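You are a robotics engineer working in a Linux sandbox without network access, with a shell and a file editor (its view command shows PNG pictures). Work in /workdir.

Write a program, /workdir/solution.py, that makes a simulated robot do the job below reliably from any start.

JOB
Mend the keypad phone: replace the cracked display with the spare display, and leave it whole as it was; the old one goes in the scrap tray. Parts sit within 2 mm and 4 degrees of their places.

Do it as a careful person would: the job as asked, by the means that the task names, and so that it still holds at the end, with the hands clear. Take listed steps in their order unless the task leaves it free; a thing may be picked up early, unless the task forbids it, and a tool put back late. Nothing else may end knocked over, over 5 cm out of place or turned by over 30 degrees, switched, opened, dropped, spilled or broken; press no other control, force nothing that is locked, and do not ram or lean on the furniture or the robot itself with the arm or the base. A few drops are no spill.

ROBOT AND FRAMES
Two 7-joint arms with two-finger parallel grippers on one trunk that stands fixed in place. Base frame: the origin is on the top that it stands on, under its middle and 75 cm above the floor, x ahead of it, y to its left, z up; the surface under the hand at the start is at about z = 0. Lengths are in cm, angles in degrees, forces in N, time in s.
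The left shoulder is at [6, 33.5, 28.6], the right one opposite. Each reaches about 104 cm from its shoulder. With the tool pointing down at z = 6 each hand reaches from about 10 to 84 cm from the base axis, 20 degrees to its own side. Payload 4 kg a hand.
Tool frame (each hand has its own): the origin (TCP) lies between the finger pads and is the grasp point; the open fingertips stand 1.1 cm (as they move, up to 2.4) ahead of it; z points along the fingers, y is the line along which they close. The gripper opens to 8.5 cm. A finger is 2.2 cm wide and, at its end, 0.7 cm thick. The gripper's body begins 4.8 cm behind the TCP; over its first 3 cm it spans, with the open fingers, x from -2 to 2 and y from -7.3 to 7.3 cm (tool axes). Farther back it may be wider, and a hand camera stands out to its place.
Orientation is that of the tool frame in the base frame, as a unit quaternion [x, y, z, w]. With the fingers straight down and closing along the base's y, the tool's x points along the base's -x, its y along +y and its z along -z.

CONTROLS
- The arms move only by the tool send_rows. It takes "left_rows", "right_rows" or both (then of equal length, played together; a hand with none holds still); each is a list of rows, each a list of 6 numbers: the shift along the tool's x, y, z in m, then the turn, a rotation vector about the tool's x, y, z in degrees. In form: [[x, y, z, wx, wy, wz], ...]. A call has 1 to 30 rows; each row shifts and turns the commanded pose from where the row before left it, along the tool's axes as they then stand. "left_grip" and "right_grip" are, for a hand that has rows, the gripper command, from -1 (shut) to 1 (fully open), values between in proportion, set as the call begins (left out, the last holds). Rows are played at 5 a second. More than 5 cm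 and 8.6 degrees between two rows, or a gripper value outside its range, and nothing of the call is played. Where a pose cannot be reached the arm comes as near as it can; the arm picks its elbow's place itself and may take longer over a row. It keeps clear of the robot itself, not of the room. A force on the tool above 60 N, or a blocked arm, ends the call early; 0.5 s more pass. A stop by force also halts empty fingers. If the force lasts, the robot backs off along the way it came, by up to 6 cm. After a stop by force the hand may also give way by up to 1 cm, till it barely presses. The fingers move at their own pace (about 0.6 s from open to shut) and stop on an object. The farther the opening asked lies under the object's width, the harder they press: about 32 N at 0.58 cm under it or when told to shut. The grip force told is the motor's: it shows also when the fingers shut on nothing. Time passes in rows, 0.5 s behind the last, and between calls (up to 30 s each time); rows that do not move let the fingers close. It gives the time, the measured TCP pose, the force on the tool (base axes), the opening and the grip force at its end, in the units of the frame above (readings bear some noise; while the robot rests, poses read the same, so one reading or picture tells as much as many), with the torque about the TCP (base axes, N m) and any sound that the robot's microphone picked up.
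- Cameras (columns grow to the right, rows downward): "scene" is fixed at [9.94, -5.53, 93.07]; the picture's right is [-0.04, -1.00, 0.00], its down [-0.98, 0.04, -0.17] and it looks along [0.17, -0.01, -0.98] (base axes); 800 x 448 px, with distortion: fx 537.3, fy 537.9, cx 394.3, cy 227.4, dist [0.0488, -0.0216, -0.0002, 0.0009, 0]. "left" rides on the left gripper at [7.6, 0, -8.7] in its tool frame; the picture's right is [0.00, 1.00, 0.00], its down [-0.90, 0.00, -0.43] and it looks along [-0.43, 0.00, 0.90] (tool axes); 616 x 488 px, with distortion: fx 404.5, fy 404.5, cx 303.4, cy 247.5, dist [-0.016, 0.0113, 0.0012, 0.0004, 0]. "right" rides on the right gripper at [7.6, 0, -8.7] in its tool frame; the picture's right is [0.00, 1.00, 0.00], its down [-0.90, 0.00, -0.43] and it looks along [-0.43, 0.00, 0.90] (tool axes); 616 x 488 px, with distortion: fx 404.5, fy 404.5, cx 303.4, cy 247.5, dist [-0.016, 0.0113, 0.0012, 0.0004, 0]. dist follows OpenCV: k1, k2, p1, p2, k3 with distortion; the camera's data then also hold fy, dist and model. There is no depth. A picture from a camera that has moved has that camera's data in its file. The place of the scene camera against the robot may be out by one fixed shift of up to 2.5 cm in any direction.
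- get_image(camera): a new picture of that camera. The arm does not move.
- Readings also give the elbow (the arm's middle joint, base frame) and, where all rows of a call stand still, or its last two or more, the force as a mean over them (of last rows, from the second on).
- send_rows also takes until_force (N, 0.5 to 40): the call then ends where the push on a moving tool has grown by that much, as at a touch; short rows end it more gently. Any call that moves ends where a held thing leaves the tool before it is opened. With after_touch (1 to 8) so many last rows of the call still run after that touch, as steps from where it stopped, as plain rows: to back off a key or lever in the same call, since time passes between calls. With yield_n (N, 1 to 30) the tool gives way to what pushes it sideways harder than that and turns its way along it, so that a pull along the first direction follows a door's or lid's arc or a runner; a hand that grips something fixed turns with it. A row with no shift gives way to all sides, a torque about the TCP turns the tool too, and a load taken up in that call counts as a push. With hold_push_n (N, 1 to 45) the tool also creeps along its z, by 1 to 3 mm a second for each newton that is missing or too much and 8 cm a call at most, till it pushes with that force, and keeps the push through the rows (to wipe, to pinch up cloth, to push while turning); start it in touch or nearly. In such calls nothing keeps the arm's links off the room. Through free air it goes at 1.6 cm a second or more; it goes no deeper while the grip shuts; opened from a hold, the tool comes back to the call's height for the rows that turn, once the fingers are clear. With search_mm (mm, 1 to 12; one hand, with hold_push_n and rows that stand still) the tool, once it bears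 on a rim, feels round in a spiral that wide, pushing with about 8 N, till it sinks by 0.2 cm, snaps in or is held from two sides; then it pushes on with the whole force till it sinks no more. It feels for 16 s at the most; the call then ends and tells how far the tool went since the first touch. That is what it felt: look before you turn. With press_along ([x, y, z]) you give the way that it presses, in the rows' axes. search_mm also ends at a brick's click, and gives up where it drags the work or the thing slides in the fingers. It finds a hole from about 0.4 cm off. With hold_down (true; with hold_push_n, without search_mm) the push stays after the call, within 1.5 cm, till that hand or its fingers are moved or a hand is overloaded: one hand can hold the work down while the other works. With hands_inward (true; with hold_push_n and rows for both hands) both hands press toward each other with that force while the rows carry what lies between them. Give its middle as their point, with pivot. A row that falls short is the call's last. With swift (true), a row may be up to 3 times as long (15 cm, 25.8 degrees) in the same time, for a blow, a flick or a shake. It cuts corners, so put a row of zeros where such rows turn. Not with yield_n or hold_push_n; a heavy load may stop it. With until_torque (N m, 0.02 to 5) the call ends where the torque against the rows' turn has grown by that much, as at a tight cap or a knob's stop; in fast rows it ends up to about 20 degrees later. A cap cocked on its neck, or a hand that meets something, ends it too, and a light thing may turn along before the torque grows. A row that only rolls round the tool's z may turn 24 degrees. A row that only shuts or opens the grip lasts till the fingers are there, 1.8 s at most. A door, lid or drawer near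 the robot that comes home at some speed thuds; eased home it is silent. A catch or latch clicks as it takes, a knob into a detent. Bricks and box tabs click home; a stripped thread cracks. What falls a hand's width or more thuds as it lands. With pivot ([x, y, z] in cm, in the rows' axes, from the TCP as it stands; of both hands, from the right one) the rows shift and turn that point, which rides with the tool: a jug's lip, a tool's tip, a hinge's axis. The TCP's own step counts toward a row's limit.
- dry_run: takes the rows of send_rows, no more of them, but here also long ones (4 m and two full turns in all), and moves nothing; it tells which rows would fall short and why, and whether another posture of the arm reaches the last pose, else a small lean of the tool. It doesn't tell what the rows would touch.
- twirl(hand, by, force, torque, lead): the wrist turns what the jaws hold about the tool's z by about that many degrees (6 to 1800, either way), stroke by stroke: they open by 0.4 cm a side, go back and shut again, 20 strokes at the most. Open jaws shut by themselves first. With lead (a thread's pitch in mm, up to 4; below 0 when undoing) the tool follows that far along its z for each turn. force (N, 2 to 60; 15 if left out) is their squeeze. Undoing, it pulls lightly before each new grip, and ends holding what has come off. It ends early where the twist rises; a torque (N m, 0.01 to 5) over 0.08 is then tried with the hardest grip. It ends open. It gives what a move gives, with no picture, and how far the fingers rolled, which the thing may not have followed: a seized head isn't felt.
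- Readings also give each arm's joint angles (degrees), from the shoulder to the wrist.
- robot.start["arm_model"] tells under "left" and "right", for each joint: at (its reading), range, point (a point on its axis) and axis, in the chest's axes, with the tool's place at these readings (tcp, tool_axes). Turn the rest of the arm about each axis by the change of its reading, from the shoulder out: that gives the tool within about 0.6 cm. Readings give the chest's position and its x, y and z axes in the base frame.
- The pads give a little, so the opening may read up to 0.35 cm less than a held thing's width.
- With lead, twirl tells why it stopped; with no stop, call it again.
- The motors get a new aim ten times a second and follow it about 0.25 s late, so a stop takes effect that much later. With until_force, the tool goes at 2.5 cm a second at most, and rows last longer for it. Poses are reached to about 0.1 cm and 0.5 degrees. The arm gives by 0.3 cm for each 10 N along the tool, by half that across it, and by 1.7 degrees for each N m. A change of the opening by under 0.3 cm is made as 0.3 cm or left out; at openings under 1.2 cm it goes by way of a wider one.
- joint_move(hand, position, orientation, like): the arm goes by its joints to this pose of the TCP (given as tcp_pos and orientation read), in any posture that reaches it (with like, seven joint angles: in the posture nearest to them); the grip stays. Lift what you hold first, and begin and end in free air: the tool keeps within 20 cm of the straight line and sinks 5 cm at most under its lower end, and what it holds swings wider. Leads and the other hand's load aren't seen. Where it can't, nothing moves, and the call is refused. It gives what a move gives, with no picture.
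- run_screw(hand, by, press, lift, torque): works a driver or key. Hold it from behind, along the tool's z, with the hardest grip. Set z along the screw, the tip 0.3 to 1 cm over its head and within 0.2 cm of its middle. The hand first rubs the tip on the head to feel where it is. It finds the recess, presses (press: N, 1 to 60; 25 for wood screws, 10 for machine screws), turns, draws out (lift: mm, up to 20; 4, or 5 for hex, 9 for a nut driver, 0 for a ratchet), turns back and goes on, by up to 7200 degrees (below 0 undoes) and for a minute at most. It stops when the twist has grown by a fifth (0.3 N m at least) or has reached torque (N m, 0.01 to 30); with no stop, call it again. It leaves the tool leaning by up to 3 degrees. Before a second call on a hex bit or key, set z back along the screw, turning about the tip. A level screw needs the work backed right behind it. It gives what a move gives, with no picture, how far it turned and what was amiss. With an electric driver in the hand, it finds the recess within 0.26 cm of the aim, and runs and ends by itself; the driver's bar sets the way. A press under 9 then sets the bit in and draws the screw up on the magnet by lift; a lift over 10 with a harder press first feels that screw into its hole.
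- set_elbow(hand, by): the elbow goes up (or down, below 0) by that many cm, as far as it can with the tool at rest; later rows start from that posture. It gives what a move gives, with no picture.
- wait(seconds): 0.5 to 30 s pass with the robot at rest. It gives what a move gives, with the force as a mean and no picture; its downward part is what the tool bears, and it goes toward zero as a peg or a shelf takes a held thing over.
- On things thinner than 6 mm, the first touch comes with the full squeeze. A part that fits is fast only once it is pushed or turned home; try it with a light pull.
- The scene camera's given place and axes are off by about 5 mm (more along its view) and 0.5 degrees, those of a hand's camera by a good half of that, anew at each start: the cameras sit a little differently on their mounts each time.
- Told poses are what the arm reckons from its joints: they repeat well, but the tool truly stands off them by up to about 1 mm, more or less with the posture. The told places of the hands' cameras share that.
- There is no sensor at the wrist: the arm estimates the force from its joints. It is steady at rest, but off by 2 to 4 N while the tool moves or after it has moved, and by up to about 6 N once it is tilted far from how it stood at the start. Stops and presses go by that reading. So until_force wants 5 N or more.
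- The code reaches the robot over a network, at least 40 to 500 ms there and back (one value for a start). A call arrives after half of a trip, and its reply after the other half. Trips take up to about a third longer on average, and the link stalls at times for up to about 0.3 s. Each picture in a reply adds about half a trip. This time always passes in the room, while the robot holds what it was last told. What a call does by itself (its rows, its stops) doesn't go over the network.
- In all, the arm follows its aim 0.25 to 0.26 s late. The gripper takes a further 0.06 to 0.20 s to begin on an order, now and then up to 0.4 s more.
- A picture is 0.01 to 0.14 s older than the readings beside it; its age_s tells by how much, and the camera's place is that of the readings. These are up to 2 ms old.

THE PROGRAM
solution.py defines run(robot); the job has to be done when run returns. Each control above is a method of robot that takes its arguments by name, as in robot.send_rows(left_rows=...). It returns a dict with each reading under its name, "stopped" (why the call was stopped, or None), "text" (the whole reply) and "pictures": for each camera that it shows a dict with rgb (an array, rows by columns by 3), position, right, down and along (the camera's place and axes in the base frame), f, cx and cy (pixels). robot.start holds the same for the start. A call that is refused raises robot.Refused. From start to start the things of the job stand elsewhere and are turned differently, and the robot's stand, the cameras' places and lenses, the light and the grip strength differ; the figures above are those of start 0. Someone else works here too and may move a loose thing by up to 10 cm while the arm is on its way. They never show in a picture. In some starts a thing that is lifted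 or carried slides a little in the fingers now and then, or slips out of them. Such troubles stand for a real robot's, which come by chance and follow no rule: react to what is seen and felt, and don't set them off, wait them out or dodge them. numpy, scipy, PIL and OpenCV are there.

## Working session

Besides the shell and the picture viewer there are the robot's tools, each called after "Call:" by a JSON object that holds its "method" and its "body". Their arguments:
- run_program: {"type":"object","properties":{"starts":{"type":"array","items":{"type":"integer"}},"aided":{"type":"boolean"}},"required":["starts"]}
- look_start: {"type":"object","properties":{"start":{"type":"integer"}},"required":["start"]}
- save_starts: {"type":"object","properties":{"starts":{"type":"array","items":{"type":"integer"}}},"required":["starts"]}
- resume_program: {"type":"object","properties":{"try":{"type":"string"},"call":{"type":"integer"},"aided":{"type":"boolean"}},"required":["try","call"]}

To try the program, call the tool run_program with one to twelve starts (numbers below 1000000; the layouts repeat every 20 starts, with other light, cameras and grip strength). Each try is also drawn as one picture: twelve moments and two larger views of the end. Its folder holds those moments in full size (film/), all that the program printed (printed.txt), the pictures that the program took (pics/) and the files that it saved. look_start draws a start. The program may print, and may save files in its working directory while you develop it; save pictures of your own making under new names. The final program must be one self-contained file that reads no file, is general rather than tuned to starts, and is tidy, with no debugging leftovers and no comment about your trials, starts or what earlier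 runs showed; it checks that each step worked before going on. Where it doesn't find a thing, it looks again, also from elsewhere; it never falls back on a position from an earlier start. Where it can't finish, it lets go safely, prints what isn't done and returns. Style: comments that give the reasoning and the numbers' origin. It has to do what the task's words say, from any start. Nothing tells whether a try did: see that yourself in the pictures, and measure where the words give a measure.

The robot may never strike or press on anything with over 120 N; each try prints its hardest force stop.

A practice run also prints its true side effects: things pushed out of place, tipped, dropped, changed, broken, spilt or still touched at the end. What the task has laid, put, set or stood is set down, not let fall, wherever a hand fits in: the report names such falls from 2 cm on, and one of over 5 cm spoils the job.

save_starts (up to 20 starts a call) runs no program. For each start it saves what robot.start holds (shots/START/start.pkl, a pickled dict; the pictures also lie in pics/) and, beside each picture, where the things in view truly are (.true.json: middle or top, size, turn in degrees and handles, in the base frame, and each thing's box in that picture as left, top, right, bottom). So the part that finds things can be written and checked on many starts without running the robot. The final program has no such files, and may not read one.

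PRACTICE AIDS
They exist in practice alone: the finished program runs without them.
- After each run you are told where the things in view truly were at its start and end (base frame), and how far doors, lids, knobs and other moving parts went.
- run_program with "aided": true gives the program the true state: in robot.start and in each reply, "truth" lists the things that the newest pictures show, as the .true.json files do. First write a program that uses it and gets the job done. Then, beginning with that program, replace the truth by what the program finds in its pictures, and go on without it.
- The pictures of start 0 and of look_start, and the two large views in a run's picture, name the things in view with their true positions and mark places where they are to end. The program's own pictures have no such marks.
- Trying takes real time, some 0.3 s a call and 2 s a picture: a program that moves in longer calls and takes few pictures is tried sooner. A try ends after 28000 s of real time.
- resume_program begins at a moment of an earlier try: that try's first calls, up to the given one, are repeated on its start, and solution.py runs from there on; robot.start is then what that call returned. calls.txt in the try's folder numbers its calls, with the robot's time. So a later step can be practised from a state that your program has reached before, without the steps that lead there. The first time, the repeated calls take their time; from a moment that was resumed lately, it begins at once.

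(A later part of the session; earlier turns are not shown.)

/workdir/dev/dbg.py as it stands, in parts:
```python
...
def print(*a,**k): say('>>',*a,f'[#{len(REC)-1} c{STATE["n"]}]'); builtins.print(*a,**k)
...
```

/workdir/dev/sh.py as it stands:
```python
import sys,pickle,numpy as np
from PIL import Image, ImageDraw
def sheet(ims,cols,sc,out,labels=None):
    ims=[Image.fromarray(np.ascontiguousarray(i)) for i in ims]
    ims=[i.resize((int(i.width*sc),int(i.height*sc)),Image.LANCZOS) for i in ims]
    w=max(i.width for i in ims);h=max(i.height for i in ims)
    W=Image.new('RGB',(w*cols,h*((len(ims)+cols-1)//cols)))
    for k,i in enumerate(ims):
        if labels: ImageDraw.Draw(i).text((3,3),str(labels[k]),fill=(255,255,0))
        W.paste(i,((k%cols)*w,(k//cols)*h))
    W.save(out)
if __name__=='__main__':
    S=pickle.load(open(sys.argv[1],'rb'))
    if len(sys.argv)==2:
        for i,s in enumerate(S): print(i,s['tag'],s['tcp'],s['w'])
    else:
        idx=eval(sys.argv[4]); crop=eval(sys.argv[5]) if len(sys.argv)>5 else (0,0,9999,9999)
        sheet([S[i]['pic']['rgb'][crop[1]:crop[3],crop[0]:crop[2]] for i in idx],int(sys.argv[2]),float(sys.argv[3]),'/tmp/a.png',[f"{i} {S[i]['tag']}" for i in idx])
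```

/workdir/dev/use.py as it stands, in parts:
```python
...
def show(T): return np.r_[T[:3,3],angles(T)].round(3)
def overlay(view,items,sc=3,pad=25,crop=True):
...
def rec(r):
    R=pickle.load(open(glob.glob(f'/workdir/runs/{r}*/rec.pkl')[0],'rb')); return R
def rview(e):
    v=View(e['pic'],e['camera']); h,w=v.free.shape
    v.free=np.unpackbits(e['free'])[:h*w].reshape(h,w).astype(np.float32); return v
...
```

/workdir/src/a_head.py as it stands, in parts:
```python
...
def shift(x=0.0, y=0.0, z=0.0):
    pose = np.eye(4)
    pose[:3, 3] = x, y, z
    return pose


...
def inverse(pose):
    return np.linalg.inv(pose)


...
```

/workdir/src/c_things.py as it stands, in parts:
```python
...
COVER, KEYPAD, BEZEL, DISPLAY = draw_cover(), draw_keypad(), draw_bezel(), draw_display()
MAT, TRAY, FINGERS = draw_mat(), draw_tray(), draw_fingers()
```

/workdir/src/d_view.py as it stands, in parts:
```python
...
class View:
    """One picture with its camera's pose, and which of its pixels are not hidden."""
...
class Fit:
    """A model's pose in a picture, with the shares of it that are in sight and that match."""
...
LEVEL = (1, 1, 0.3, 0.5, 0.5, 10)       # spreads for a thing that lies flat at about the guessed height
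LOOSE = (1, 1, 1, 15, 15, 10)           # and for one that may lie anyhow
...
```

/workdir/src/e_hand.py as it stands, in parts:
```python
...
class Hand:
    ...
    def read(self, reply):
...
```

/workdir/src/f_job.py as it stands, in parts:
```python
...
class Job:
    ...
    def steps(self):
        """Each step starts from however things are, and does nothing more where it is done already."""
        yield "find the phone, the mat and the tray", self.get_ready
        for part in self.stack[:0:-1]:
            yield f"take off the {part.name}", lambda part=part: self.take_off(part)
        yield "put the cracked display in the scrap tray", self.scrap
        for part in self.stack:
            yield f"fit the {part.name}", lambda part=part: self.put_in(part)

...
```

View /tmp/b.png

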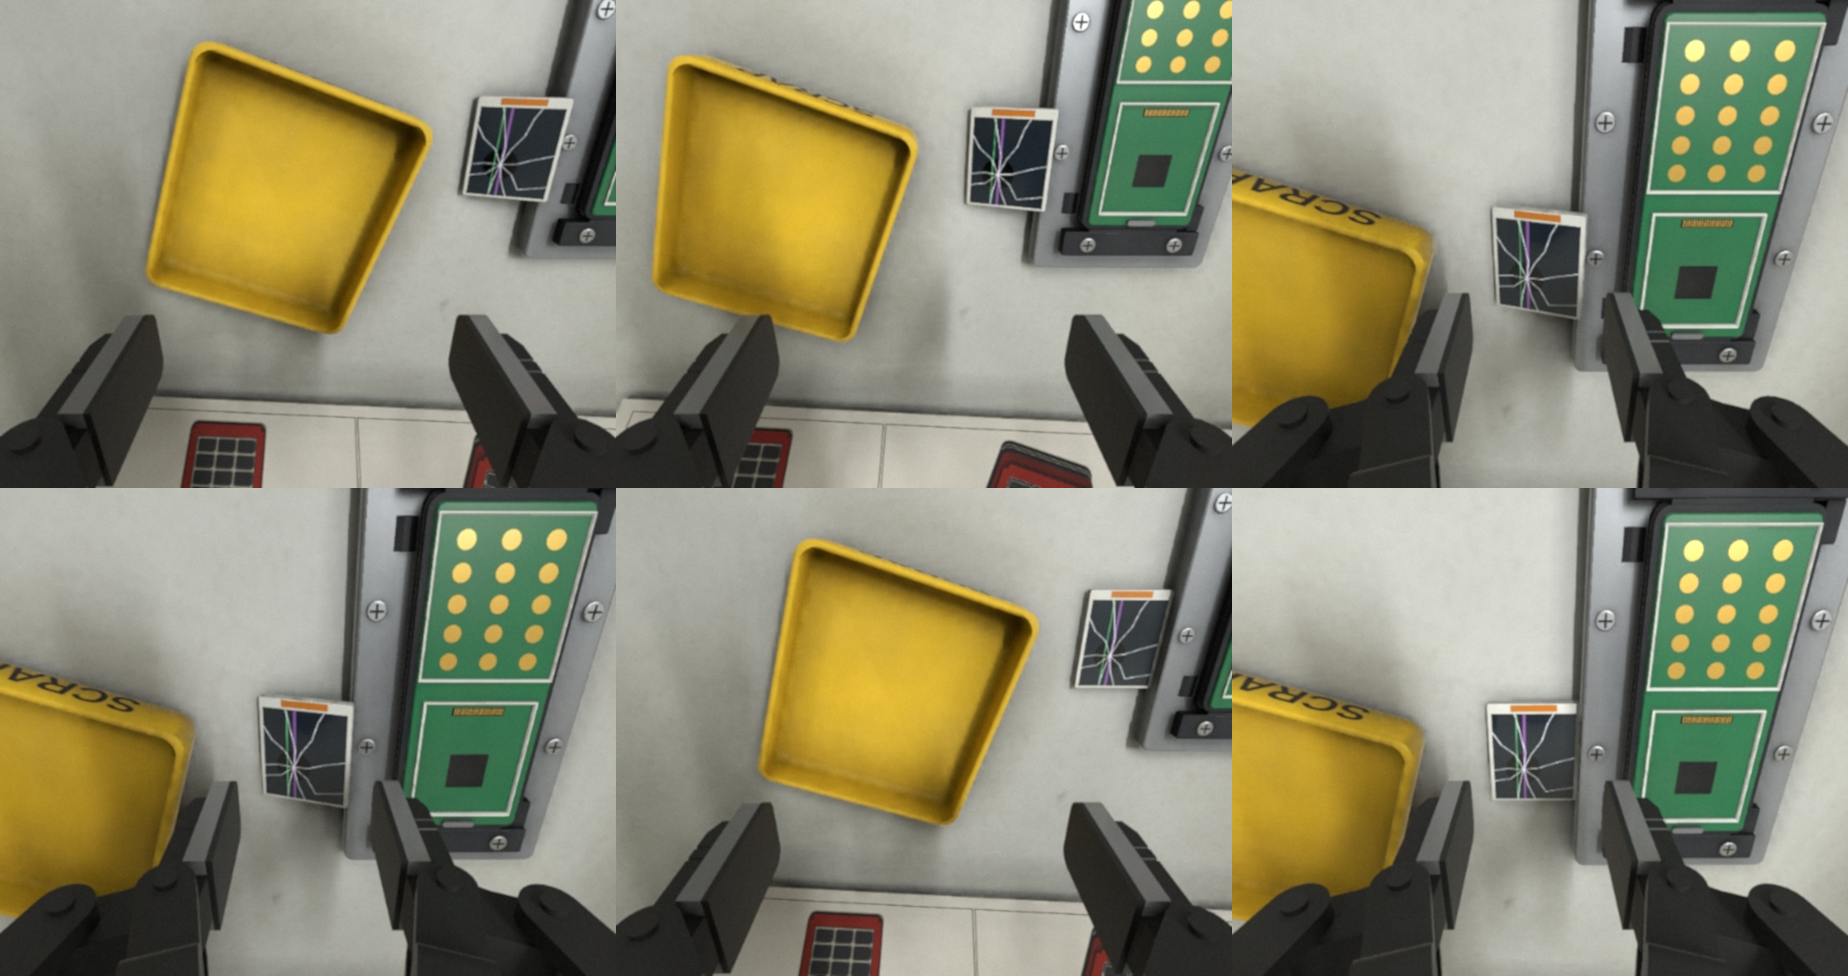

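View /tmp/a.png

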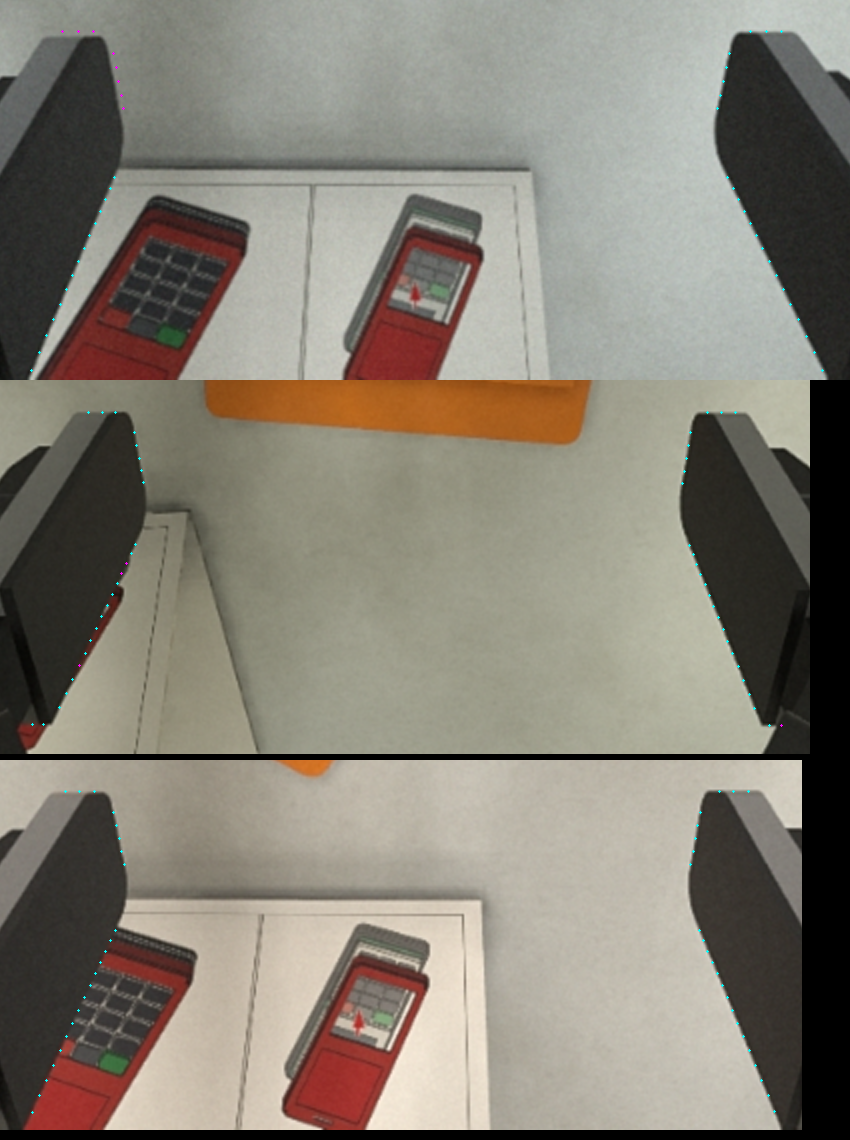

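```bash
cd /workdir && for r in runs/017_* runs/021_* runs/023_* runs/024_*; do echo "== $r"; awk '/STEP put the cracked/{p=1} /STEP fit the spare/{p=0} p' $r/log.txt | grep -E "at grip|gripped|hold|slipped" | head -9| sed -e 's/TRUE.*//' | tr -s ' ' | tr '\n' '|' | sed -e 's/put the cracked display in the scrap tray//g' | cut -c1-420; echo; done; grep -B12 -A3 "slipped" runs/024_start11/log.txt | cut -c1-170;  grep -B8 -A3 "slipped" runs/024_start10/log.txt | cut -c1-170
```

```text
== runs/017_start1

== runs/021_start0
 at grip [-0.012 0.019 -0.089 -0.114 -0.23 0.04 ] False [-0.3 -1.5 3.5]| gripped 3.6 31.0 [ 1.8 -2.1 5.2]| hold [ 0.028 -0.006 -0.196 0.116 0.408 0.151] 3.6 | hold [ 0.026 -0.006 -0.191 0.2 0.361 0.198] 3.6 |

== runs/021_start13
 at grip [ 0.049 0.041 -0.024 -0. 0.115 0.023] False [-0.3 0. 1.2]| gripped 3.6 41.4 [-0.1 0.7 4.8]| hold [-0.027 -0. -0.18 0.082 -0.292 0.13 ] 3.6 | hold [-0.026 0. -0.182 0.036 -0.362 0.117] 3.6 |

== runs/021_start19
 at grip [-0.006 0.072 -0.022 0.23 -0.228 0.357] False [0.2 0.3 1.5]| gripped 3.6 25.8 [1.6 1. 6.3]| hold [ 0. -0.007 -0.132 -0.022 0.518 -0.056] 3.6 | hold [ 0.002 -0.008 -0.133 0.07 0.432 -0.047] 3.6 |

== runs/021_start2
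 at grip [-0.029 0.04 -0.087 0.115 -0. 0.339] False [-0.1 -0.4 0.4]| gripped 3.59 27.4 [-0.1 0.3 4.1]| hold [-0.068 -0.012 -0.21 -0.229 0.122 0.224] 3.59 | hold [-0.068 -0.012 -0.21 -0.208 0.063 0.205] 3.59 |

== runs/023_start10
 at grip [-0.029 -0.057 -0.076 -0.115 -0. 0.148] False [0. 2.1 0.8]| gripped 3.58 23.6 [0.1 3. 3.2]| hold [-0.04 -0.002 -0.207 -0.238 -0.212 0.063] 3.58 | hold [-0.035 -0.002 -0.211 -0.29 -0.287 0.026] 3.58 |

== runs/023_start19
 at grip [-0.033 -0.023 -0.032 0.114 0.115 0.064] False [-0.7 -0.4 1.2]| gripped 3.6 26.0 [0.7 0.4 4.6]|>> : the cracked display slipped out of the fingers [#26 c107]| at grip [-0.078 -0.042 -0.013 -0.112 -0.345 0. ] False [-0.1 0.3 0.8]| gripped 3.6 25.6 [-0.1 -0.2 3.4]| hold [-0.045 -0.008 -0.151 -0.036 0.435 0.102] 3.6 | hold [-0.044 -0.008 -0.148 -0.065 0.375 0.119] 3.6 |

== runs/023_start2
 at grip [-0.011 -0.057 -0.048 -0.229 -0.114 0.119] False [ 0.8 -0.2 1.5]| gripped 3.59 29.0 [-0.9 1.6 7. ]| hold [-0.039 -0.011 -0.201 -0.354 -0.083 0.195] 3.59 | hold [-0.035 -0.011 -0.204 -0.431 -0.168 0.141] 3.59 |

== runs/023_start8
 at grip [-0.013 0.007 -0.03 0.229 -0. -0.034] False [ 0.4 -0.4 1.1]| gripped 3.6 39.6 [ 1.4 -1.6 4.1]| hold [-0.028 -0.004 -0.168 0.079 0.113 0.148] 3.6 | hold [-0.021 -0.004 -0.174 -0.05 0.062 0.078] 3.6 |

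== runs/024_start10
 at grip [ 0.057 0.028 -0.099 -0.115 -0.229 0.351] False [-0.5 2.3 0.1]| gripped 3.58 23.6 [1.2 0.6 2.1]| hold [-0.093 -0.003 -0.21 0.315 -0.327 0.097] 3.58 |>> : the cracked display slipped out of the fingers [#26 c95]| at grip [-0.007 -0.045 -0.305 0.35 0.09 0.048] False [-0.9 0.9 3.1]| gripped 2.85 1.0 [ 0.2 -1.6 8.5]| at grip [-0.017 -0.133 -0.39 0.542 0.078 0.074] False [-1.7 -0.3 6.1]| at grip [-0.002 -0.06 -0.

== runs/024_start11
 at grip [-0.061 -0.028 -0.025 0.229 0. -0.072] False [-0.2 -0.3 1.1]| gripped 3.6 22.5 [0.3 0.1 4.8]| hold [-0.061 0.002 -0.185 0.321 0.175 0.088] 3.6 | hold [-0.058 0.002 -0.186 0.057 0.176 0.069] 3.6 |

== runs/024_start15
 at grip [ 0.029 0.036 0.004 -0.229 0.344 0.1 ] False [-1.1 0.7 0.9]| gripped 3.6 38.6 [-1.2 2.3 5. ]| hold [-0.013 -0.003 -0.159 0.579 -0.413 -0.08 ] 3.6 | hold [-0.011 -0.003 -0.16 0.612 -0.494 -0.105] 3.6 |

== runs/024_start24

== runs/024_start27
 at grip [-0.013 -0.051 -0.047 -0.115 -0. -0.057] False [-1. 0.9 0.4]| gripped 3.6 31.3 [-1.6 0.1 2.8]| hold [-0.019 -0.014 -0.176 -0.141 0.136 0.337] 3.6 | hold [-0.016 -0.015 -0.179 -0.208 0.071 0.363] 3.6 |

== runs/024_start8
 at grip [ 0. -0.041 -0.036 -0. -0.229 0.108] False [-1. 1. 1.]| gripped 3.6 40.6 [-0.9 1.7 5.8]| hold [ 0.011 -0.004 -0.178 -0.13 0.254 -0.077] 3.6 | hold [ 0.015 -0.004 -0.18 -0.316 0.191 -0.091] 3.6 |

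STEP take off the keypad [call 44 t 76.0]
      mv [-0.076 -0.007 -0.248  0.035  0.319  0.077] err [-0.006  0.022  0.023  0.    -0.    -0.   ] [-2.  -1.5  0.3] 
      mv [  1.888 -23.502   0.04    0.     -0.459 -12.73 ] err [ 0.032 -0.046 -0.008  0.115 -0.114  0.215] [ 0.6 -0.2  0.1] 
    #15 c47 KEYPAD ['0.94/1.00', '0.94/1.00', '0.68/1.00']
  located keypad [21.203 -9.958  2.66   0.052 -0.033  0.048] TRUE [21.2, -9.9, 2.3] 0 t0
    #15 c47 PHONE ['0.94/0.56', '0.94/0.56', '0.94/0.56']
  on phone [-0.     0.012 -0.019 -0.139 -0.073  0.016] phone [23.809 -9.966  1.93   0.191  0.041  0.032]
  first heights [-0.017 -0.027 -0.01  -0.02 ]
      mv [ 0.06   0.     1.026 -0.034  0.034 -0.012] err [ 0.023 -0.002 -0.052  0.115 -0.115  0.277] [ 1.1 -0.7  0.1] 
      mv [-0.006  0.001  0.776 -0.034  0.034 -0.083] err [0.033 0.029 0.018 0.115 0.    0.163] [ 0.6 -0.9  0. ] 
  at grip [0.033 0.029 0.018 0.115 0.    0.163] False [ 0.6 -0.9  0. ]
  gripped 3.68 17.6 [-0.6  0.4  2.4]
>> take off the keypad: the keypad slipped out of the fingers [#15 c51]
STEP take off the keypad [call 51 t 89.8]
      mv [-0.007 -0.003 -4.783 -0.034 -0.    -0.115] err [0.02  0.02  4.115 0.    0.    0.115] [-0.3  0.2 -0.1] STOP
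    stopped: e held thing left the tool; the commanded pose is now the measured one [21.18 -9.93  6.27] [-0.3  0.2 -0.1]
      mv [ 0.039 -0.023  1.45   0.069  0.034  0.074] err [ 0.017 -0.021  0.011 -0.115 -0.229  0.351] [-0.7  2.3 -1.2] 
      mv [-0.004  0.006  0.917  0.034  0.069 -0.105] err [ 0.057  0.028 -0.099 -0.115 -0.229  0.351] [-0.5  2.3  0.1] 
  at grip [ 0.057  0.028 -0.099 -0.115 -0.229  0.351] False [-0.5  2.3  0.1]
  gripped 3.58 23.6 [1.2 0.6 2.1]
      mv [-0.001  0.001 -1.    -0.    -0.     0.   ] err [-0.06  -0.01  -0.029  0.264  0.183 -0.328] [-1.4  0.4 -0.9] 
      mv [-0.042 -0.007 -0.611  0.185  0.128 -0.229] err [ 0.03  -0.    -0.049  0.     0.    -0.   ] [-1.1  1.5 -1. ] 
    #26 c94 DISPLAY ['0.94/1.00', '0.94/1.00', '0.94/1.00']
  hold [-0.093 -0.003 -0.21   0.315 -0.327  0.097] 3.58 TRUE [31.4, -5.0, 3.6] 0 t0
>> put the cracked display in the scrap tray: the cracked display slipped out of the fingers [#26 c95]
STEP put the cracked display in the scrap tray [call 95 t 110.7]
      mv [ 0.068 -0.002 -4.786 -0.     0.    -0.   ] err [ 0.06   0.022 -0.003 -0.018 -0.113 -0.113] [ 0.   1.6 -2.9] 
      mv [ -3.807  -4.278   0.053   0.115  -0.772 -18.966] err [ 0.024  0.011 -0.006 -0.229 -0.115 -0.115] [-0.3  0.3 -2.3] awk: fatal: cannot open file `runs/017_start1/log.txt' for reading: No such file or directory
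```

```bash
cd /workdir && cat > dev/h2.py <<'E'
exec(open('/workdir/dev/use.py').read())
for r in sorted(glob.glob('runs/02[134]_*'))+['runs/017_start1']:
    R=rec(r[5:])
    for sp in (0.1,0.4,1.0):
        o=[]
        for e in R[:2]:
            v=View(e['pic'],e['camera'])
            f=Fit(v,FINGERS,e['tool'],(0.5,0.5,0.5,sp,sp,sp),(24,16,10,6,4,3,2)); o.append(f"{f.match:.2f} {show(inverse(e['tool'])@f.pose)}")
        print(r[5:].ljust(12),sp,*o)
E
python3 dev/h2.py
```

```text
021_start0   0.1 0.78 [ 0.127  0.095 -0.128 -0.025  0.001  0.008] 0.87 [ 0.129  0.097 -0.129 -0.027  0.003  0.009]
021_start0   0.4 0.82 [ 0.128  0.093 -0.127 -0.131  0.014 -0.062] 0.89 [ 0.131  0.094 -0.125 -0.164  0.043 -0.05 ]
021_start0   1.0 0.84 [ 0.125  0.084 -0.126 -0.303 -0.024 -0.287] 0.91 [ 0.132  0.086 -0.127 -0.312  0.066 -0.233]
021_start13  0.1 0.61 [-0.149 -0.08  -0.156 -0.022 -0.005  0.016] 0.68 [-0.148 -0.077 -0.157 -0.028 -0.003  0.017]
021_start13  0.4 0.60 [-0.151 -0.078 -0.154 -0.059 -0.083  0.046] 0.68 [-0.148 -0.076 -0.157 -0.086 -0.058  0.023]
021_start13  1.0 0.62 [-0.154 -0.079 -0.153 -0.076 -0.267  0.04 ] 0.68 [-0.151 -0.078 -0.155 -0.141 -0.201 -0.022]
021_start19  0.1 0.61 [-0.052 -0.243 -0.174  0.006  0.001 -0.012] 0.69 [-0.054 -0.24  -0.178  0.007  0.001 -0.018]
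021_start19  0.4 0.67 [-0.053 -0.247 -0.175 -0.03  -0.002 -0.103] 0.68 [-0.053 -0.245 -0.178 -0.043  0.021 -0.135]
021_start19  1.0 0.70 [-0.055 -0.252 -0.176 -0.136 -0.054 -0.257] 0.69 [-0.052 -0.25  -0.179 -0.142  0.04  -0.269]
021_start2   0.1 0.56 [ 0.153  0.001 -0.012  0.05  -0.001 -0.031] 0.76 [ 0.156  0.003 -0.011  0.055 -0.    -0.035]
021_start2   0.4 0.75 [ 0.154 -0.005 -0.003  0.201 -0.019 -0.111] 0.85 [ 0.156  0.    -0.007  0.187 -0.014 -0.073]
021_start2   1.0 0.75 [ 0.152 -0.005 -0.002  0.222 -0.074 -0.111] 0.85 [ 0.156  0.002 -0.007  0.24  -0.035 -0.033]
023_start10  0.1 0.72 [ 0.265 -0.057 -0.308 -0.001 -0.007  0.001] 0.80 [ 0.267 -0.055 -0.314 -0.006 -0.007  0.001]
023_start10  0.4 0.74 [ 0.263 -0.057 -0.308  0.001 -0.097  0.008] 0.82 [ 0.265 -0.055 -0.312 -0.033 -0.105 -0.012]
023_start10  1.0 0.74 [ 0.259 -0.058 -0.308 -0.01  -0.272 -0.016] 0.80 [ 0.262 -0.058 -0.312 -0.075 -0.298 -0.071]
023_start19  0.1 0.60 [-0.052 -0.244 -0.176  0.008 -0.    -0.013] 0.68 [-0.055 -0.239 -0.176  0.006  0.002 -0.017]
023_start19  0.4 0.62 [-0.053 -0.247 -0.176 -0.023 -0.01  -0.098] 0.67 [-0.055 -0.244 -0.176 -0.053  0.012 -0.143]
023_start19  1.0 0.64 [-0.054 -0.252 -0.177 -0.113 -0.045 -0.232] 0.68 [-0.055 -0.25  -0.177 -0.177 -0.003 -0.308]
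023_start2   0.1 0.60 [ 0.153  0.001 -0.012  0.053 -0.001 -0.033] 0.77 [ 0.155  0.003 -0.012  0.052 -0.001 -0.034]
023_start2   0.4 0.70 [ 0.154 -0.004 -0.004  0.194 -0.025 -0.11 ] 0.86 [ 0.156 -0.001 -0.007  0.18  -0.018 -0.086]
023_start2   1.0 0.71 [ 0.153 -0.005 -0.004  0.217 -0.088 -0.11 ] 0.86 [ 0.155  0.    -0.007  0.225 -0.052 -0.056]
023_start8   0.1 0.74 [-0.264 -0.13  -0.254  0.017 -0.003 -0.011] 0.75 [-0.262 -0.127 -0.254  0.019 -0.002 -0.013]
023_start8   0.4 0.74 [-0.265 -0.13  -0.254  0.062 -0.049 -0.018] 0.75 [-0.263 -0.128 -0.254  0.055 -0.03  -0.023]
023_start8   1.0 0.74 [-0.267 -0.129 -0.254  0.073 -0.173 -0.013] 0.75 [-0.264 -0.127 -0.254  0.075 -0.102 -0.01 ]
024_start10  0.1 0.72 [ 0.264 -0.056 -0.306 -0.002 -0.007  0.002] 0.82 [ 0.266 -0.055 -0.311 -0.007 -0.007  0.003]
024_start10  0.4 0.74 [ 0.263 -0.056 -0.308  0.001 -0.091  0.001] 0.83 [ 0.264 -0.056 -0.311 -0.03  -0.098 -0.009]
024_start10  1.0 0.74 [ 0.259 -0.057 -0.307 -0.    -0.266 -0.006] 0.82 [ 0.261 -0.057 -0.312 -0.063 -0.28  -0.043]
024_start11  0.1 0.76 [ 0.481  0.42  -0.543 -0.035  0.     0.021] 0.72 [ 0.484  0.424 -0.543 -0.045  0.001  0.027]
024_start11  0.4 0.76 [ 0.481  0.42  -0.538 -0.16  -0.018  0.005] 0.72 [ 0.485  0.424 -0.541 -0.181  0.012  0.002]
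024_start11  1.0 0.76 [ 0.479  0.416 -0.536 -0.272 -0.081 -0.111] 0.72 [ 0.483  0.418 -0.539 -0.312 -0.025 -0.135]
024_start15  0.1 0.75 [-0.214 -0.229  0.464 -0.011 -0.002  0.009] 0.80 [-0.215 -0.226  0.461 -0.012 -0.002  0.011]
024_start15  0.4 0.75 [-0.214 -0.229  0.464 -0.02  -0.033  0.025] 0.80 [-0.215 -0.226  0.461 -0.02  -0.027  0.029]
024_start15  1.0 0.75 [-0.215 -0.229  0.463 -0.025 -0.105  0.023] 0.80 [-0.215 -0.226  0.461 -0.019 -0.071  0.034]
024_start24  0.1 0.33 [ 0.42   0.374 -0.553  0.019 -0.001 -0.001] 0.37 [ 0.424  0.378 -0.553  0.021 -0.002 -0.001]
024_start24  0.4 0.76 [ 0.421  0.356 -0.619  0.311  0.031 -0.238] 0.81 [ 0.424  0.359 -0.622  0.304  0.029 -0.244]
024_start24  1.0 0.76 [ 0.422  0.356 -0.62   0.343  0.092 -0.239] 0.81 [ 0.425  0.358 -0.623  0.326  0.085 -0.257]
024_start27  0.1 0.62 [ 0.538  0.042 -0.144  0.037 -0.    -0.038] 0.70 [ 0.541  0.044 -0.144  0.03   0.002 -0.032]
024_start27  0.4 0.74 [ 0.538  0.035 -0.147  0.026 -0.017 -0.186] 0.82 [ 0.541  0.038 -0.146  0.015  0.001 -0.149]
024_start27  1.0 0.81 [ 0.536  0.028 -0.148 -0.079 -0.081 -0.344] 0.87 [ 0.539  0.031 -0.147 -0.094 -0.075 -0.322]
024_start8   0.1 0.73 [-0.266 -0.129 -0.251  0.017 -0.002 -0.011] 0.76 [-0.261 -0.126 -0.255  0.016 -0.002 -0.01 ]
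024_start8   0.4 0.74 [-0.267 -0.129 -0.252  0.057 -0.038 -0.022] 0.76 [-0.262 -0.126 -0.255  0.054 -0.029 -0.012]
024_start8   1.0 0.74 [-0.268 -0.129 -0.251  0.076 -0.124 -0.006] 0.76 [-0.263 -0.125 -0.255  0.079 -0.094  0.011]
017_start1   0.1 0.78 [ 0.328 -0.329 -0.54   0.006 -0.003  0.002] 0.78 [ 0.327 -0.328 -0.54   0.006 -0.003  0.002]
017_start1   0.4 0.78 [ 0.327 -0.327 -0.54   0.043 -0.039  0.048] 0.78 [ 0.327 -0.327 -0.54   0.043 -0.039  0.043]
017_start1   1.0 0.78 [ 0.325 -0.324 -0.539  0.094 -0.125  0.115] 0.78 [ 0.325 -0.324 -0.539  0.092 -0.123  0.111]
```

```bash
cd /workdir && python3 - <<'E'
exec(open('/workdir/dev/use.py').read())
R=rec('024_start10')
for k in range(46,59):
    for n,f in R[k]['finds']:
        if n=='DISPLAY': print(k,[(show(p).round(2),round(m,2)) for p,m,s in f])
v=rview(R[50]); P=R[50]['finds'][0][1][0][0]
T=shift(31.75,-11.0,.39)
f=Fit(v,DISPLAY,T,LOOSE,(3,2,2)); print(show(f.pose),f.match)
f2=Fit(v,DISPLAY,T,LEVEL,(4,3,2,2)); print(show(f2.pose),f2.match)
sheet([overlay(v,[(DISPLAY,P)],6),overlay(v,[(DISPLAY,f.pose)],6)],2,1,'/tmp/a.png')
E
```

```text
46 [(array([ 31.82, -10.98,   0.84,  16.66,  -0.18,   0.17]), np.float64(0.95)), (array([ 31.82, -10.98,   0.84,  16.69,  -0.17,   0.17]), np.float64(0.95)), (array([ 31.82, -10.98,   0.84,  16.69,  -0.17,   0.17]), np.float64(0.95))]
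49 [(array([ 31.47, -10.85,   1.57,   0.51,  10.27,   0.21]), np.float64(0.91)), (array([ 31.46, -10.85,   1.59,   0.29,  10.42,   0.12]), np.float64(0.91)), (array([ 31.46, -10.85,   1.62,   0.2 ,  10.61,   0.09]), np.float64(0.91))]
50 [(array([ 31.21, -10.86,   1.42,   0.13,   7.11,   0.05]), np.float64(0.93)), (array([ 31.21, -10.86,   1.42,   0.28,   7.14,   0.14]), np.float64(0.92)), (array([ 31.56, -10.85,   1.42,  -2.14,   5.01,   0.34]), np.float64(0.25))]
53 [(array([ 31.37, -10.84,   1.55,   0.08,   9.6 ,   0.08]), np.float64(0.95)), (array([ 31.36, -10.84,   1.58,  -0.13,   9.8 ,  -0.01]), np.float64(0.94)), (array([ 31.35, -10.84,   1.62,  -0.09,  10.01,   0.  ]), np.float64(0.94))]
54 [(array([ 31.23, -10.87,   1.43,   0.12,   6.92,  -0.1 ]), np.float64(0.93)), (array([ 31.24, -10.87,   1.42,   0.1 ,   6.91,  -0.11]), np.float64(0.93)), (array([ 31.29, -10.87,   1.43,   0.1 ,   8.89,  -0.09]), np.float64(0.4))]
57 [(array([ 31.42, -10.87,   1.57,   0.54,   9.53,   0.24]), np.float64(0.95)), (array([ 31.41, -10.87,   1.6 ,   0.35,   9.65,   0.14]), np.float64(0.94)), (array([ 31.4 , -10.87,   1.62,   0.29,   9.82,   0.12]), np.float64(0.94))]
58 [(array([ 31.25, -10.9 ,   1.46,   0.07,   7.13,  -0.02]), np.float64(0.92)), (array([ 31.25, -10.9 ,   1.46,   0.09,   7.13,  -0.01]), np.float64(0.92)), (array([31.26, -9.67,  1.44,  4.86,  6.72,  3.03]), np.float64(0.24))]
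[ 31.747 -10.984   0.352  -0.04    0.218  -0.072] 0.9393759024316074
[ 31.754 -10.985   0.339   0.001   0.055  -0.047] 0.9407349924529711
```

```bash
cd /workdir && cat src/a_head.py src/b_models.py src/c_things.py
```

```text
"""Mend the keypad phone: swap its cracked display for the spare one.

The phone is a stack: display, bezel (snaps on; its tongue lies under the
keypad), keypad, cover (snaps on).  The parts come off from the top and wait on
the parts mat, the cracked display goes into the scrap tray, and the stack is
built up again on the spare.

The seats leave only about 0.6 mm of play, far less than the cameras' errors.  So
every part has a drawn model that is fitted to the hand camera's picture, and a
part is steered onto its seat by where it and the phone lie in the same picture.

Lengths are in cm, angles in degrees, forces in N; a pose is a 4 x 4 matrix.
"""
import cv2
import numpy as np
from scipy.spatial.transform import Rotation


# ------------------------------------------------------------------ poses

def shift(x=0.0, y=0.0, z=0.0):
    pose = np.eye(4)
    pose[:3, 3] = x, y, z
    return pose


def turn(x=0.0, y=0.0, z=0.0):
    """A turn about the origin, given as a rotation vector."""
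    pose = np.eye(4)
    pose[:3, :3] = Rotation.from_rotvec([x, y, z], degrees=True).as_matrix()
    return pose


def inverse(pose):
    return np.linalg.inv(pose)


def carry(pose, points):
    return np.asarray(points, float) @ pose[:3, :3].T + pose[:3, 3]


def angles(pose):
    return Rotation.from_matrix(pose[:3, :3]).as_rotvec(degrees=True)


def yaw_of(pose):
    return np.degrees(np.arctan2(-pose[0, 1], pose[1, 1]))


def tilt_of(pose):
    return np.degrees(np.arccos(np.clip(abs(pose[2, 2]), 0, 1)))


def levelled(pose):
    return shift(*pose[:3, 3]) @ turn(z=yaw_of(pose))


def ramp(value, low, high):
    return np.clip((value - low) / (high - low), 0, 1)


# ------------------------------------------------------------------ what things look like

HUES = {"red": 2, "orange": 26, "yellow": 46, "green": 143}
COLOURS = list(HUES) + ["light", "dark", "any"]


def colour_shares(rgb):
    """How well each pixel fits each of COLOURS, from 0 to 1; the bare table is rgb (1, 1, 1)."""
    hsv = cv2.cvtColor(np.maximum(rgb, 1e-3).astype(np.float32), cv2.COLOR_RGB2HSV)
    hue, saturation, value = np.moveaxis(hsv, -1, 0)
    vivid = ramp(saturation, 0.25, 0.45) * ramp(value, 0.12, 0.25)
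    shares = [vivid * np.exp(-(((hue - own + 180) % 360 - 180) / (40 if name == "green" else 14)) ** 2)
              for name, own in HUES.items()]
    bright = ramp(value, 0.35, 0.6)
    return np.stack(shares + [(1 - vivid) * bright, (1 - vivid) * (1 - bright), np.ones_like(hue)])


class Model:
    """A thing's looks in its own frame (x along it, z = 0 on its top): edges, spots and patches of colour."""

    def __init__(self, length, width, height, slack=1.5):
        self.length, self.width, self.height = length, width, height
        self.slack = slack                  # px by which a true edge may miss the drawn one
        self.edges = np.zeros((0, 12))      # place, along, outward, wall's depth, inner and outer colour
        self.spots = np.zeros((0, 6))       # place, half length and width of its window, colour channel
        self.patches = np.zeros((0, 4))     # place, colour
        self.solids = [(-length / 2, length / 2, -width / 2, width / 2)]    # what hides the things under it

    def edge(self, start, end, outward, inner, outer="any", wall=0.0):
        """A straight edge.  Where the wall under it faces the camera, the wall's foot is the outline."""
        start, end = np.array(start, float), np.array(end, float)
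        length = np.linalg.norm(end - start)
        count = int(np.clip(length / 0.2, 2, 24))
        rows = [[*(start + (end - start) * (i + 0.5) / count), *((end - start) / length), *outward,
                 wall, COLOURS.index(inner), COLOURS.index(outer)] for i in range(count)]
        self.edges = np.vstack([self.edges, rows])

    def box(self, near, far, half, z, inner, outer="any", wall=0.0, corner=0.2, hole=False, sides="nfrl"):
        """The near, far, right and left edge of a rectangle or a hole, without its corners."""
        out = -1 if hole else 1
        for side, x, way in (("n", near, -out), ("f", far, out)):
            if side in sides:
                self.edge((x, corner - half, z), (x, half - corner, z), (way, 0, 0), inner, outer, wall)
        for side, y, way in (("r", -half, -out), ("l", half, out)):
            if side in sides:
                self.edge((near + corner, y, z), (far - corner, y, z), (0, way, 0), inner, outer, wall)

    def spot(self, place, half_length, half_width, channel):
        self.spots = np.vstack([self.spots, [*place, half_length, half_width, channel]])

    def patch(self, xs, ys, colour, z=0.0):
        self.patches = np.vstack([self.patches, [[x, y, z, COLOURS.index(colour)] for x in xs for y in ys]])

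    def add(self, other, pose):
        """Take in another model, shifted or stretched into this one's frame."""
        for kind in ("edges", "spots", "patches"):
            rows = getattr(other, kind).copy()
            rows[:, :3] = carry(pose, rows[:, :3])
            setattr(self, kind, np.vstack([getattr(self, kind), rows]))
        return self

    def corners(self):
        return block((-self.length / 2, self.length / 2), (-self.width / 2, self.width / 2), (-self.height, 0))


def block(xs, ys, zs):
    return np.array([[x, y, z] for x in xs for y in ys for z in zs], float)


# The figures below were measured on hand camera pictures of each part from several sides.  A
# part's x points from the keypad end of the phone (near) to its display end (far).

def draw_cover():
    cover = Model(11.6, 5.0, 0.8)
    cover.box(-5.80, 5.80, 2.484, -0.07, "red", wall=0.8, corner=0.8)
    cover.box(-4.948, -0.327, 1.939, 0.0, "red", hole=True)             # window for the keys
    cover.box(0.791, 4.808, 1.959, 0.0, "red", wall=0.17, hole=True)    # window with the glass
    cover.patch((-5.35, 0.0, 0.5, 5.1), (-1.5, -0.9, 0.9, 1.5), "red")
    cover.patch((-4, -2, 2, 4), (-2.2, 2.2), "red")
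    cover.solids = [(-5.8, -4.9, -2.5, 2.5), (-0.3, 0.8, -2.5, 2.5), (4.8, 5.8, -2.5, 2.5),
                    (-5.8, 5.8, -2.5, -2.0), (-5.8, 5.8, 2.0, 2.5)]
    return cover


def draw_keypad():
    keypad = Model(5.3, 4.2, 0.72)
    signs = [[(-1.848, -1.275), (-1.847, 0.009), (-1.744, 1.292)],      # centroid of each key's white sign
             [(-0.917, -1.278), (-0.922, 0.008), (-0.869, 1.286)],
             [(0.001, -1.269), (0.012, 0.005), (-0.005, 1.274)],
             [(0.928, -1.291), (0.922, 0.001), (0.901, 1.290)],
             [(1.884, -1.270), (1.860, 0.025), (1.882, 1.285)]]
    for row in range(-2, 3):
        for column in range(-1, 2):
            x, y = 0.9 * row, 1.3 * column
            colour = ("red", "dark", "green")[column + 1] if row == 2 else "dark"
            keypad.spot((*signs[row + 2][column + 1], 0.0), 0.33, 0.42, 2)
            keypad.patch([x], [y - 0.42, y + 0.42], colour)
            if abs(row) == 2:
                end = 2.267 * row / 2
                keypad.edge((end, y - 0.42, -0.06), (end, y + 0.42, -0.06), (row / 2, 0, 0), colour, "light", 0.21)
            if column:
                side = 1.875 * column
                keypad.edge((x - 0.22, side, -0.06), (x + 0.22, side, -0.06), (0, column, 0), colour, "light", 0.21)
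    for colour, y in (("red", -1.3), ("green", 1.3)):                   # these tell which way round it lies
        keypad.patch((1.6, 2.1), (y - 0.42, y + 0.42), colour)
    keypad.patch((-2.47, 2.55), (-1.6, -0.8, 0, 0.8, 1.6), "light", z=-0.38)        # its white base
    keypad.patch((-1.35, -0.45, 0.45, 1.35), (-2.02, 2.02), "light", z=-0.38)
    return keypad


def draw_squeezed_keypad(squeeze):
    """A grip of 23 N makes the rubber 3.5 % narrower, one of 39 N 4.9 %; each % looks like 1 mm more distance."""
    return Model(KEYPAD.length, KEYPAD.width, KEYPAD.height).add(KEYPAD, np.diag([1, 0.984 - 0.00085 * squeeze, 1, 1]))


def draw_bezel():
    bezel = Model(5.05, 4.3, 0.44)
    bezel.box(-2.524, 2.524, 2.173, 0.0, "light", sides="frl")          # its bright walls mirror what is near
    bezel.box(-1.742, 1.984, 1.589, 0.0, "light", hole=True)
    bezel.edge((-3.03, -0.95, -0.4), (-3.03, 0.95, -0.4), (-1, 0, 0), "light")      # the tongue
    bezel.patch((-2.8, -2.3, -1.95, 2.25), (-0.8, 0, 0.8), "light")
    bezel.patch((-1.5, 0, 1.5), (-1.88, 1.88), "light")
    bezel.solids = [(-3.05, 2.55, -2.2, 2.2)]
    return bezel


def draw_display():
    """Its outline is left out: in the phone the seat's white rim runs right beside it."""
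    display = Model(4.4, 3.6, 0.39)
    display.box(-1.784, 2.080, 1.638, 0.0, "dark", "light")             # the screen
    display.box(-2.137, -1.889, 0.9, 0.0, "orange", "light", corner=0.1, sides="nf")    # the tab
    display.patch((-1.2, 0, 1.5), (-1.1, 0.3, 1.1), "dark")
    display.patch([-2.01], (-0.6, -0.3, 0, 0.3, 0.6), "orange")
    display.patch([-2.0], (-1.5, -1.2, 1.2, 1.5), "light")
    return display


def draw_board(pads):
    """The phone's green board; its frame is the phone's.  Without pads: only what shows beside a keypad."""
    board = Model(11.9, 5.0, 0.95)
    board.box(-5.591, 5.591, 2.25, -0.107, "green", "dark", corner=0.4, sides="n")
    board.box(-5.346, 5.346, 2.2, 0.066, "light", "green", wall=0.066, corner=0.3, sides="n")
    if pads:
        board.box(-5.263, -0.4, 2.129, 0.066, "light", "green", wall=0.066, corner=0.3, hole=True, sides="nrl")
        for x in -2.822 + 0.9 * np.arange(-2, 3):
            for y in (-1.3, 0, 1.3):
                board.spot((x, y, 0.0), 0.42, 0.42, 0)
                board.patch([x], [y], "yellow")
            board.patch([x], (-0.65, 0.65), "green")
    return board


def draw_mat():
    mat = Model(20.0, 18.0, 0.3, slack=3)
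    mat.box(-10, 10, 9, 0.0, "orange", wall=0.2, corner=1.0)
    for x in RIBS:                                                      # these tell which way round it lies
        mat.box(x - 0.4, x + 0.4, 8, RIB_HEIGHT, "orange", "orange", corner=0.5, sides="nf")
    mat.patch((-9, -2, 9), (-8, -4, 0, 4, 8), "orange")
    return mat


def draw_tray():
    tray = Model(11.0, 10.0, 2.2, slack=5)
    tray.box(-5.5, 5.5, 5.0, 0.0, "yellow", wall=2.1, corner=1.0)
    tray.patch((-3.5, 0, 3.5), (-3, 0, 3), "yellow", z=-1.8)
    return tray


def draw_fingers():
    """The outline of the fully open pads in the tool frame: 2.2 wide, tips 1.1 ahead of the TCP."""
    fingers = Model(2.2, 8.5, 3.73)
    for side in (-1, 1):
        y = 4.25 * side
        fingers.edge((0.6, y, 1.1), (-0.6, y, 1.1), (0, 0, 1), "dark")
        fingers.edge((-1.1, y, 0.5), (-1.1, y, -2.5), (-1, 0, 0), "dark")
        fingers.edge((0.951, y + 0.05 * side, 0.951), (0.951, y + 0.66 * side, 0.951), (1, 0, 1), "dark")
        fingers.edge((-1.1, y + 0.03 * side, -2.632), (-1.1, y + 0.3 * side, -2.632), (-1, 0, -1), "dark")
    return fingers


RIBS, RIB_HEIGHT = (0.5, 3.2, 5.9), 0.75
COVER, KEYPAD, BEZEL, DISPLAY = draw_cover(), draw_keypad(), draw_bezel(), draw_display()
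MAT, TRAY, FINGERS = draw_mat(), draw_tray(), draw_fingers()
```

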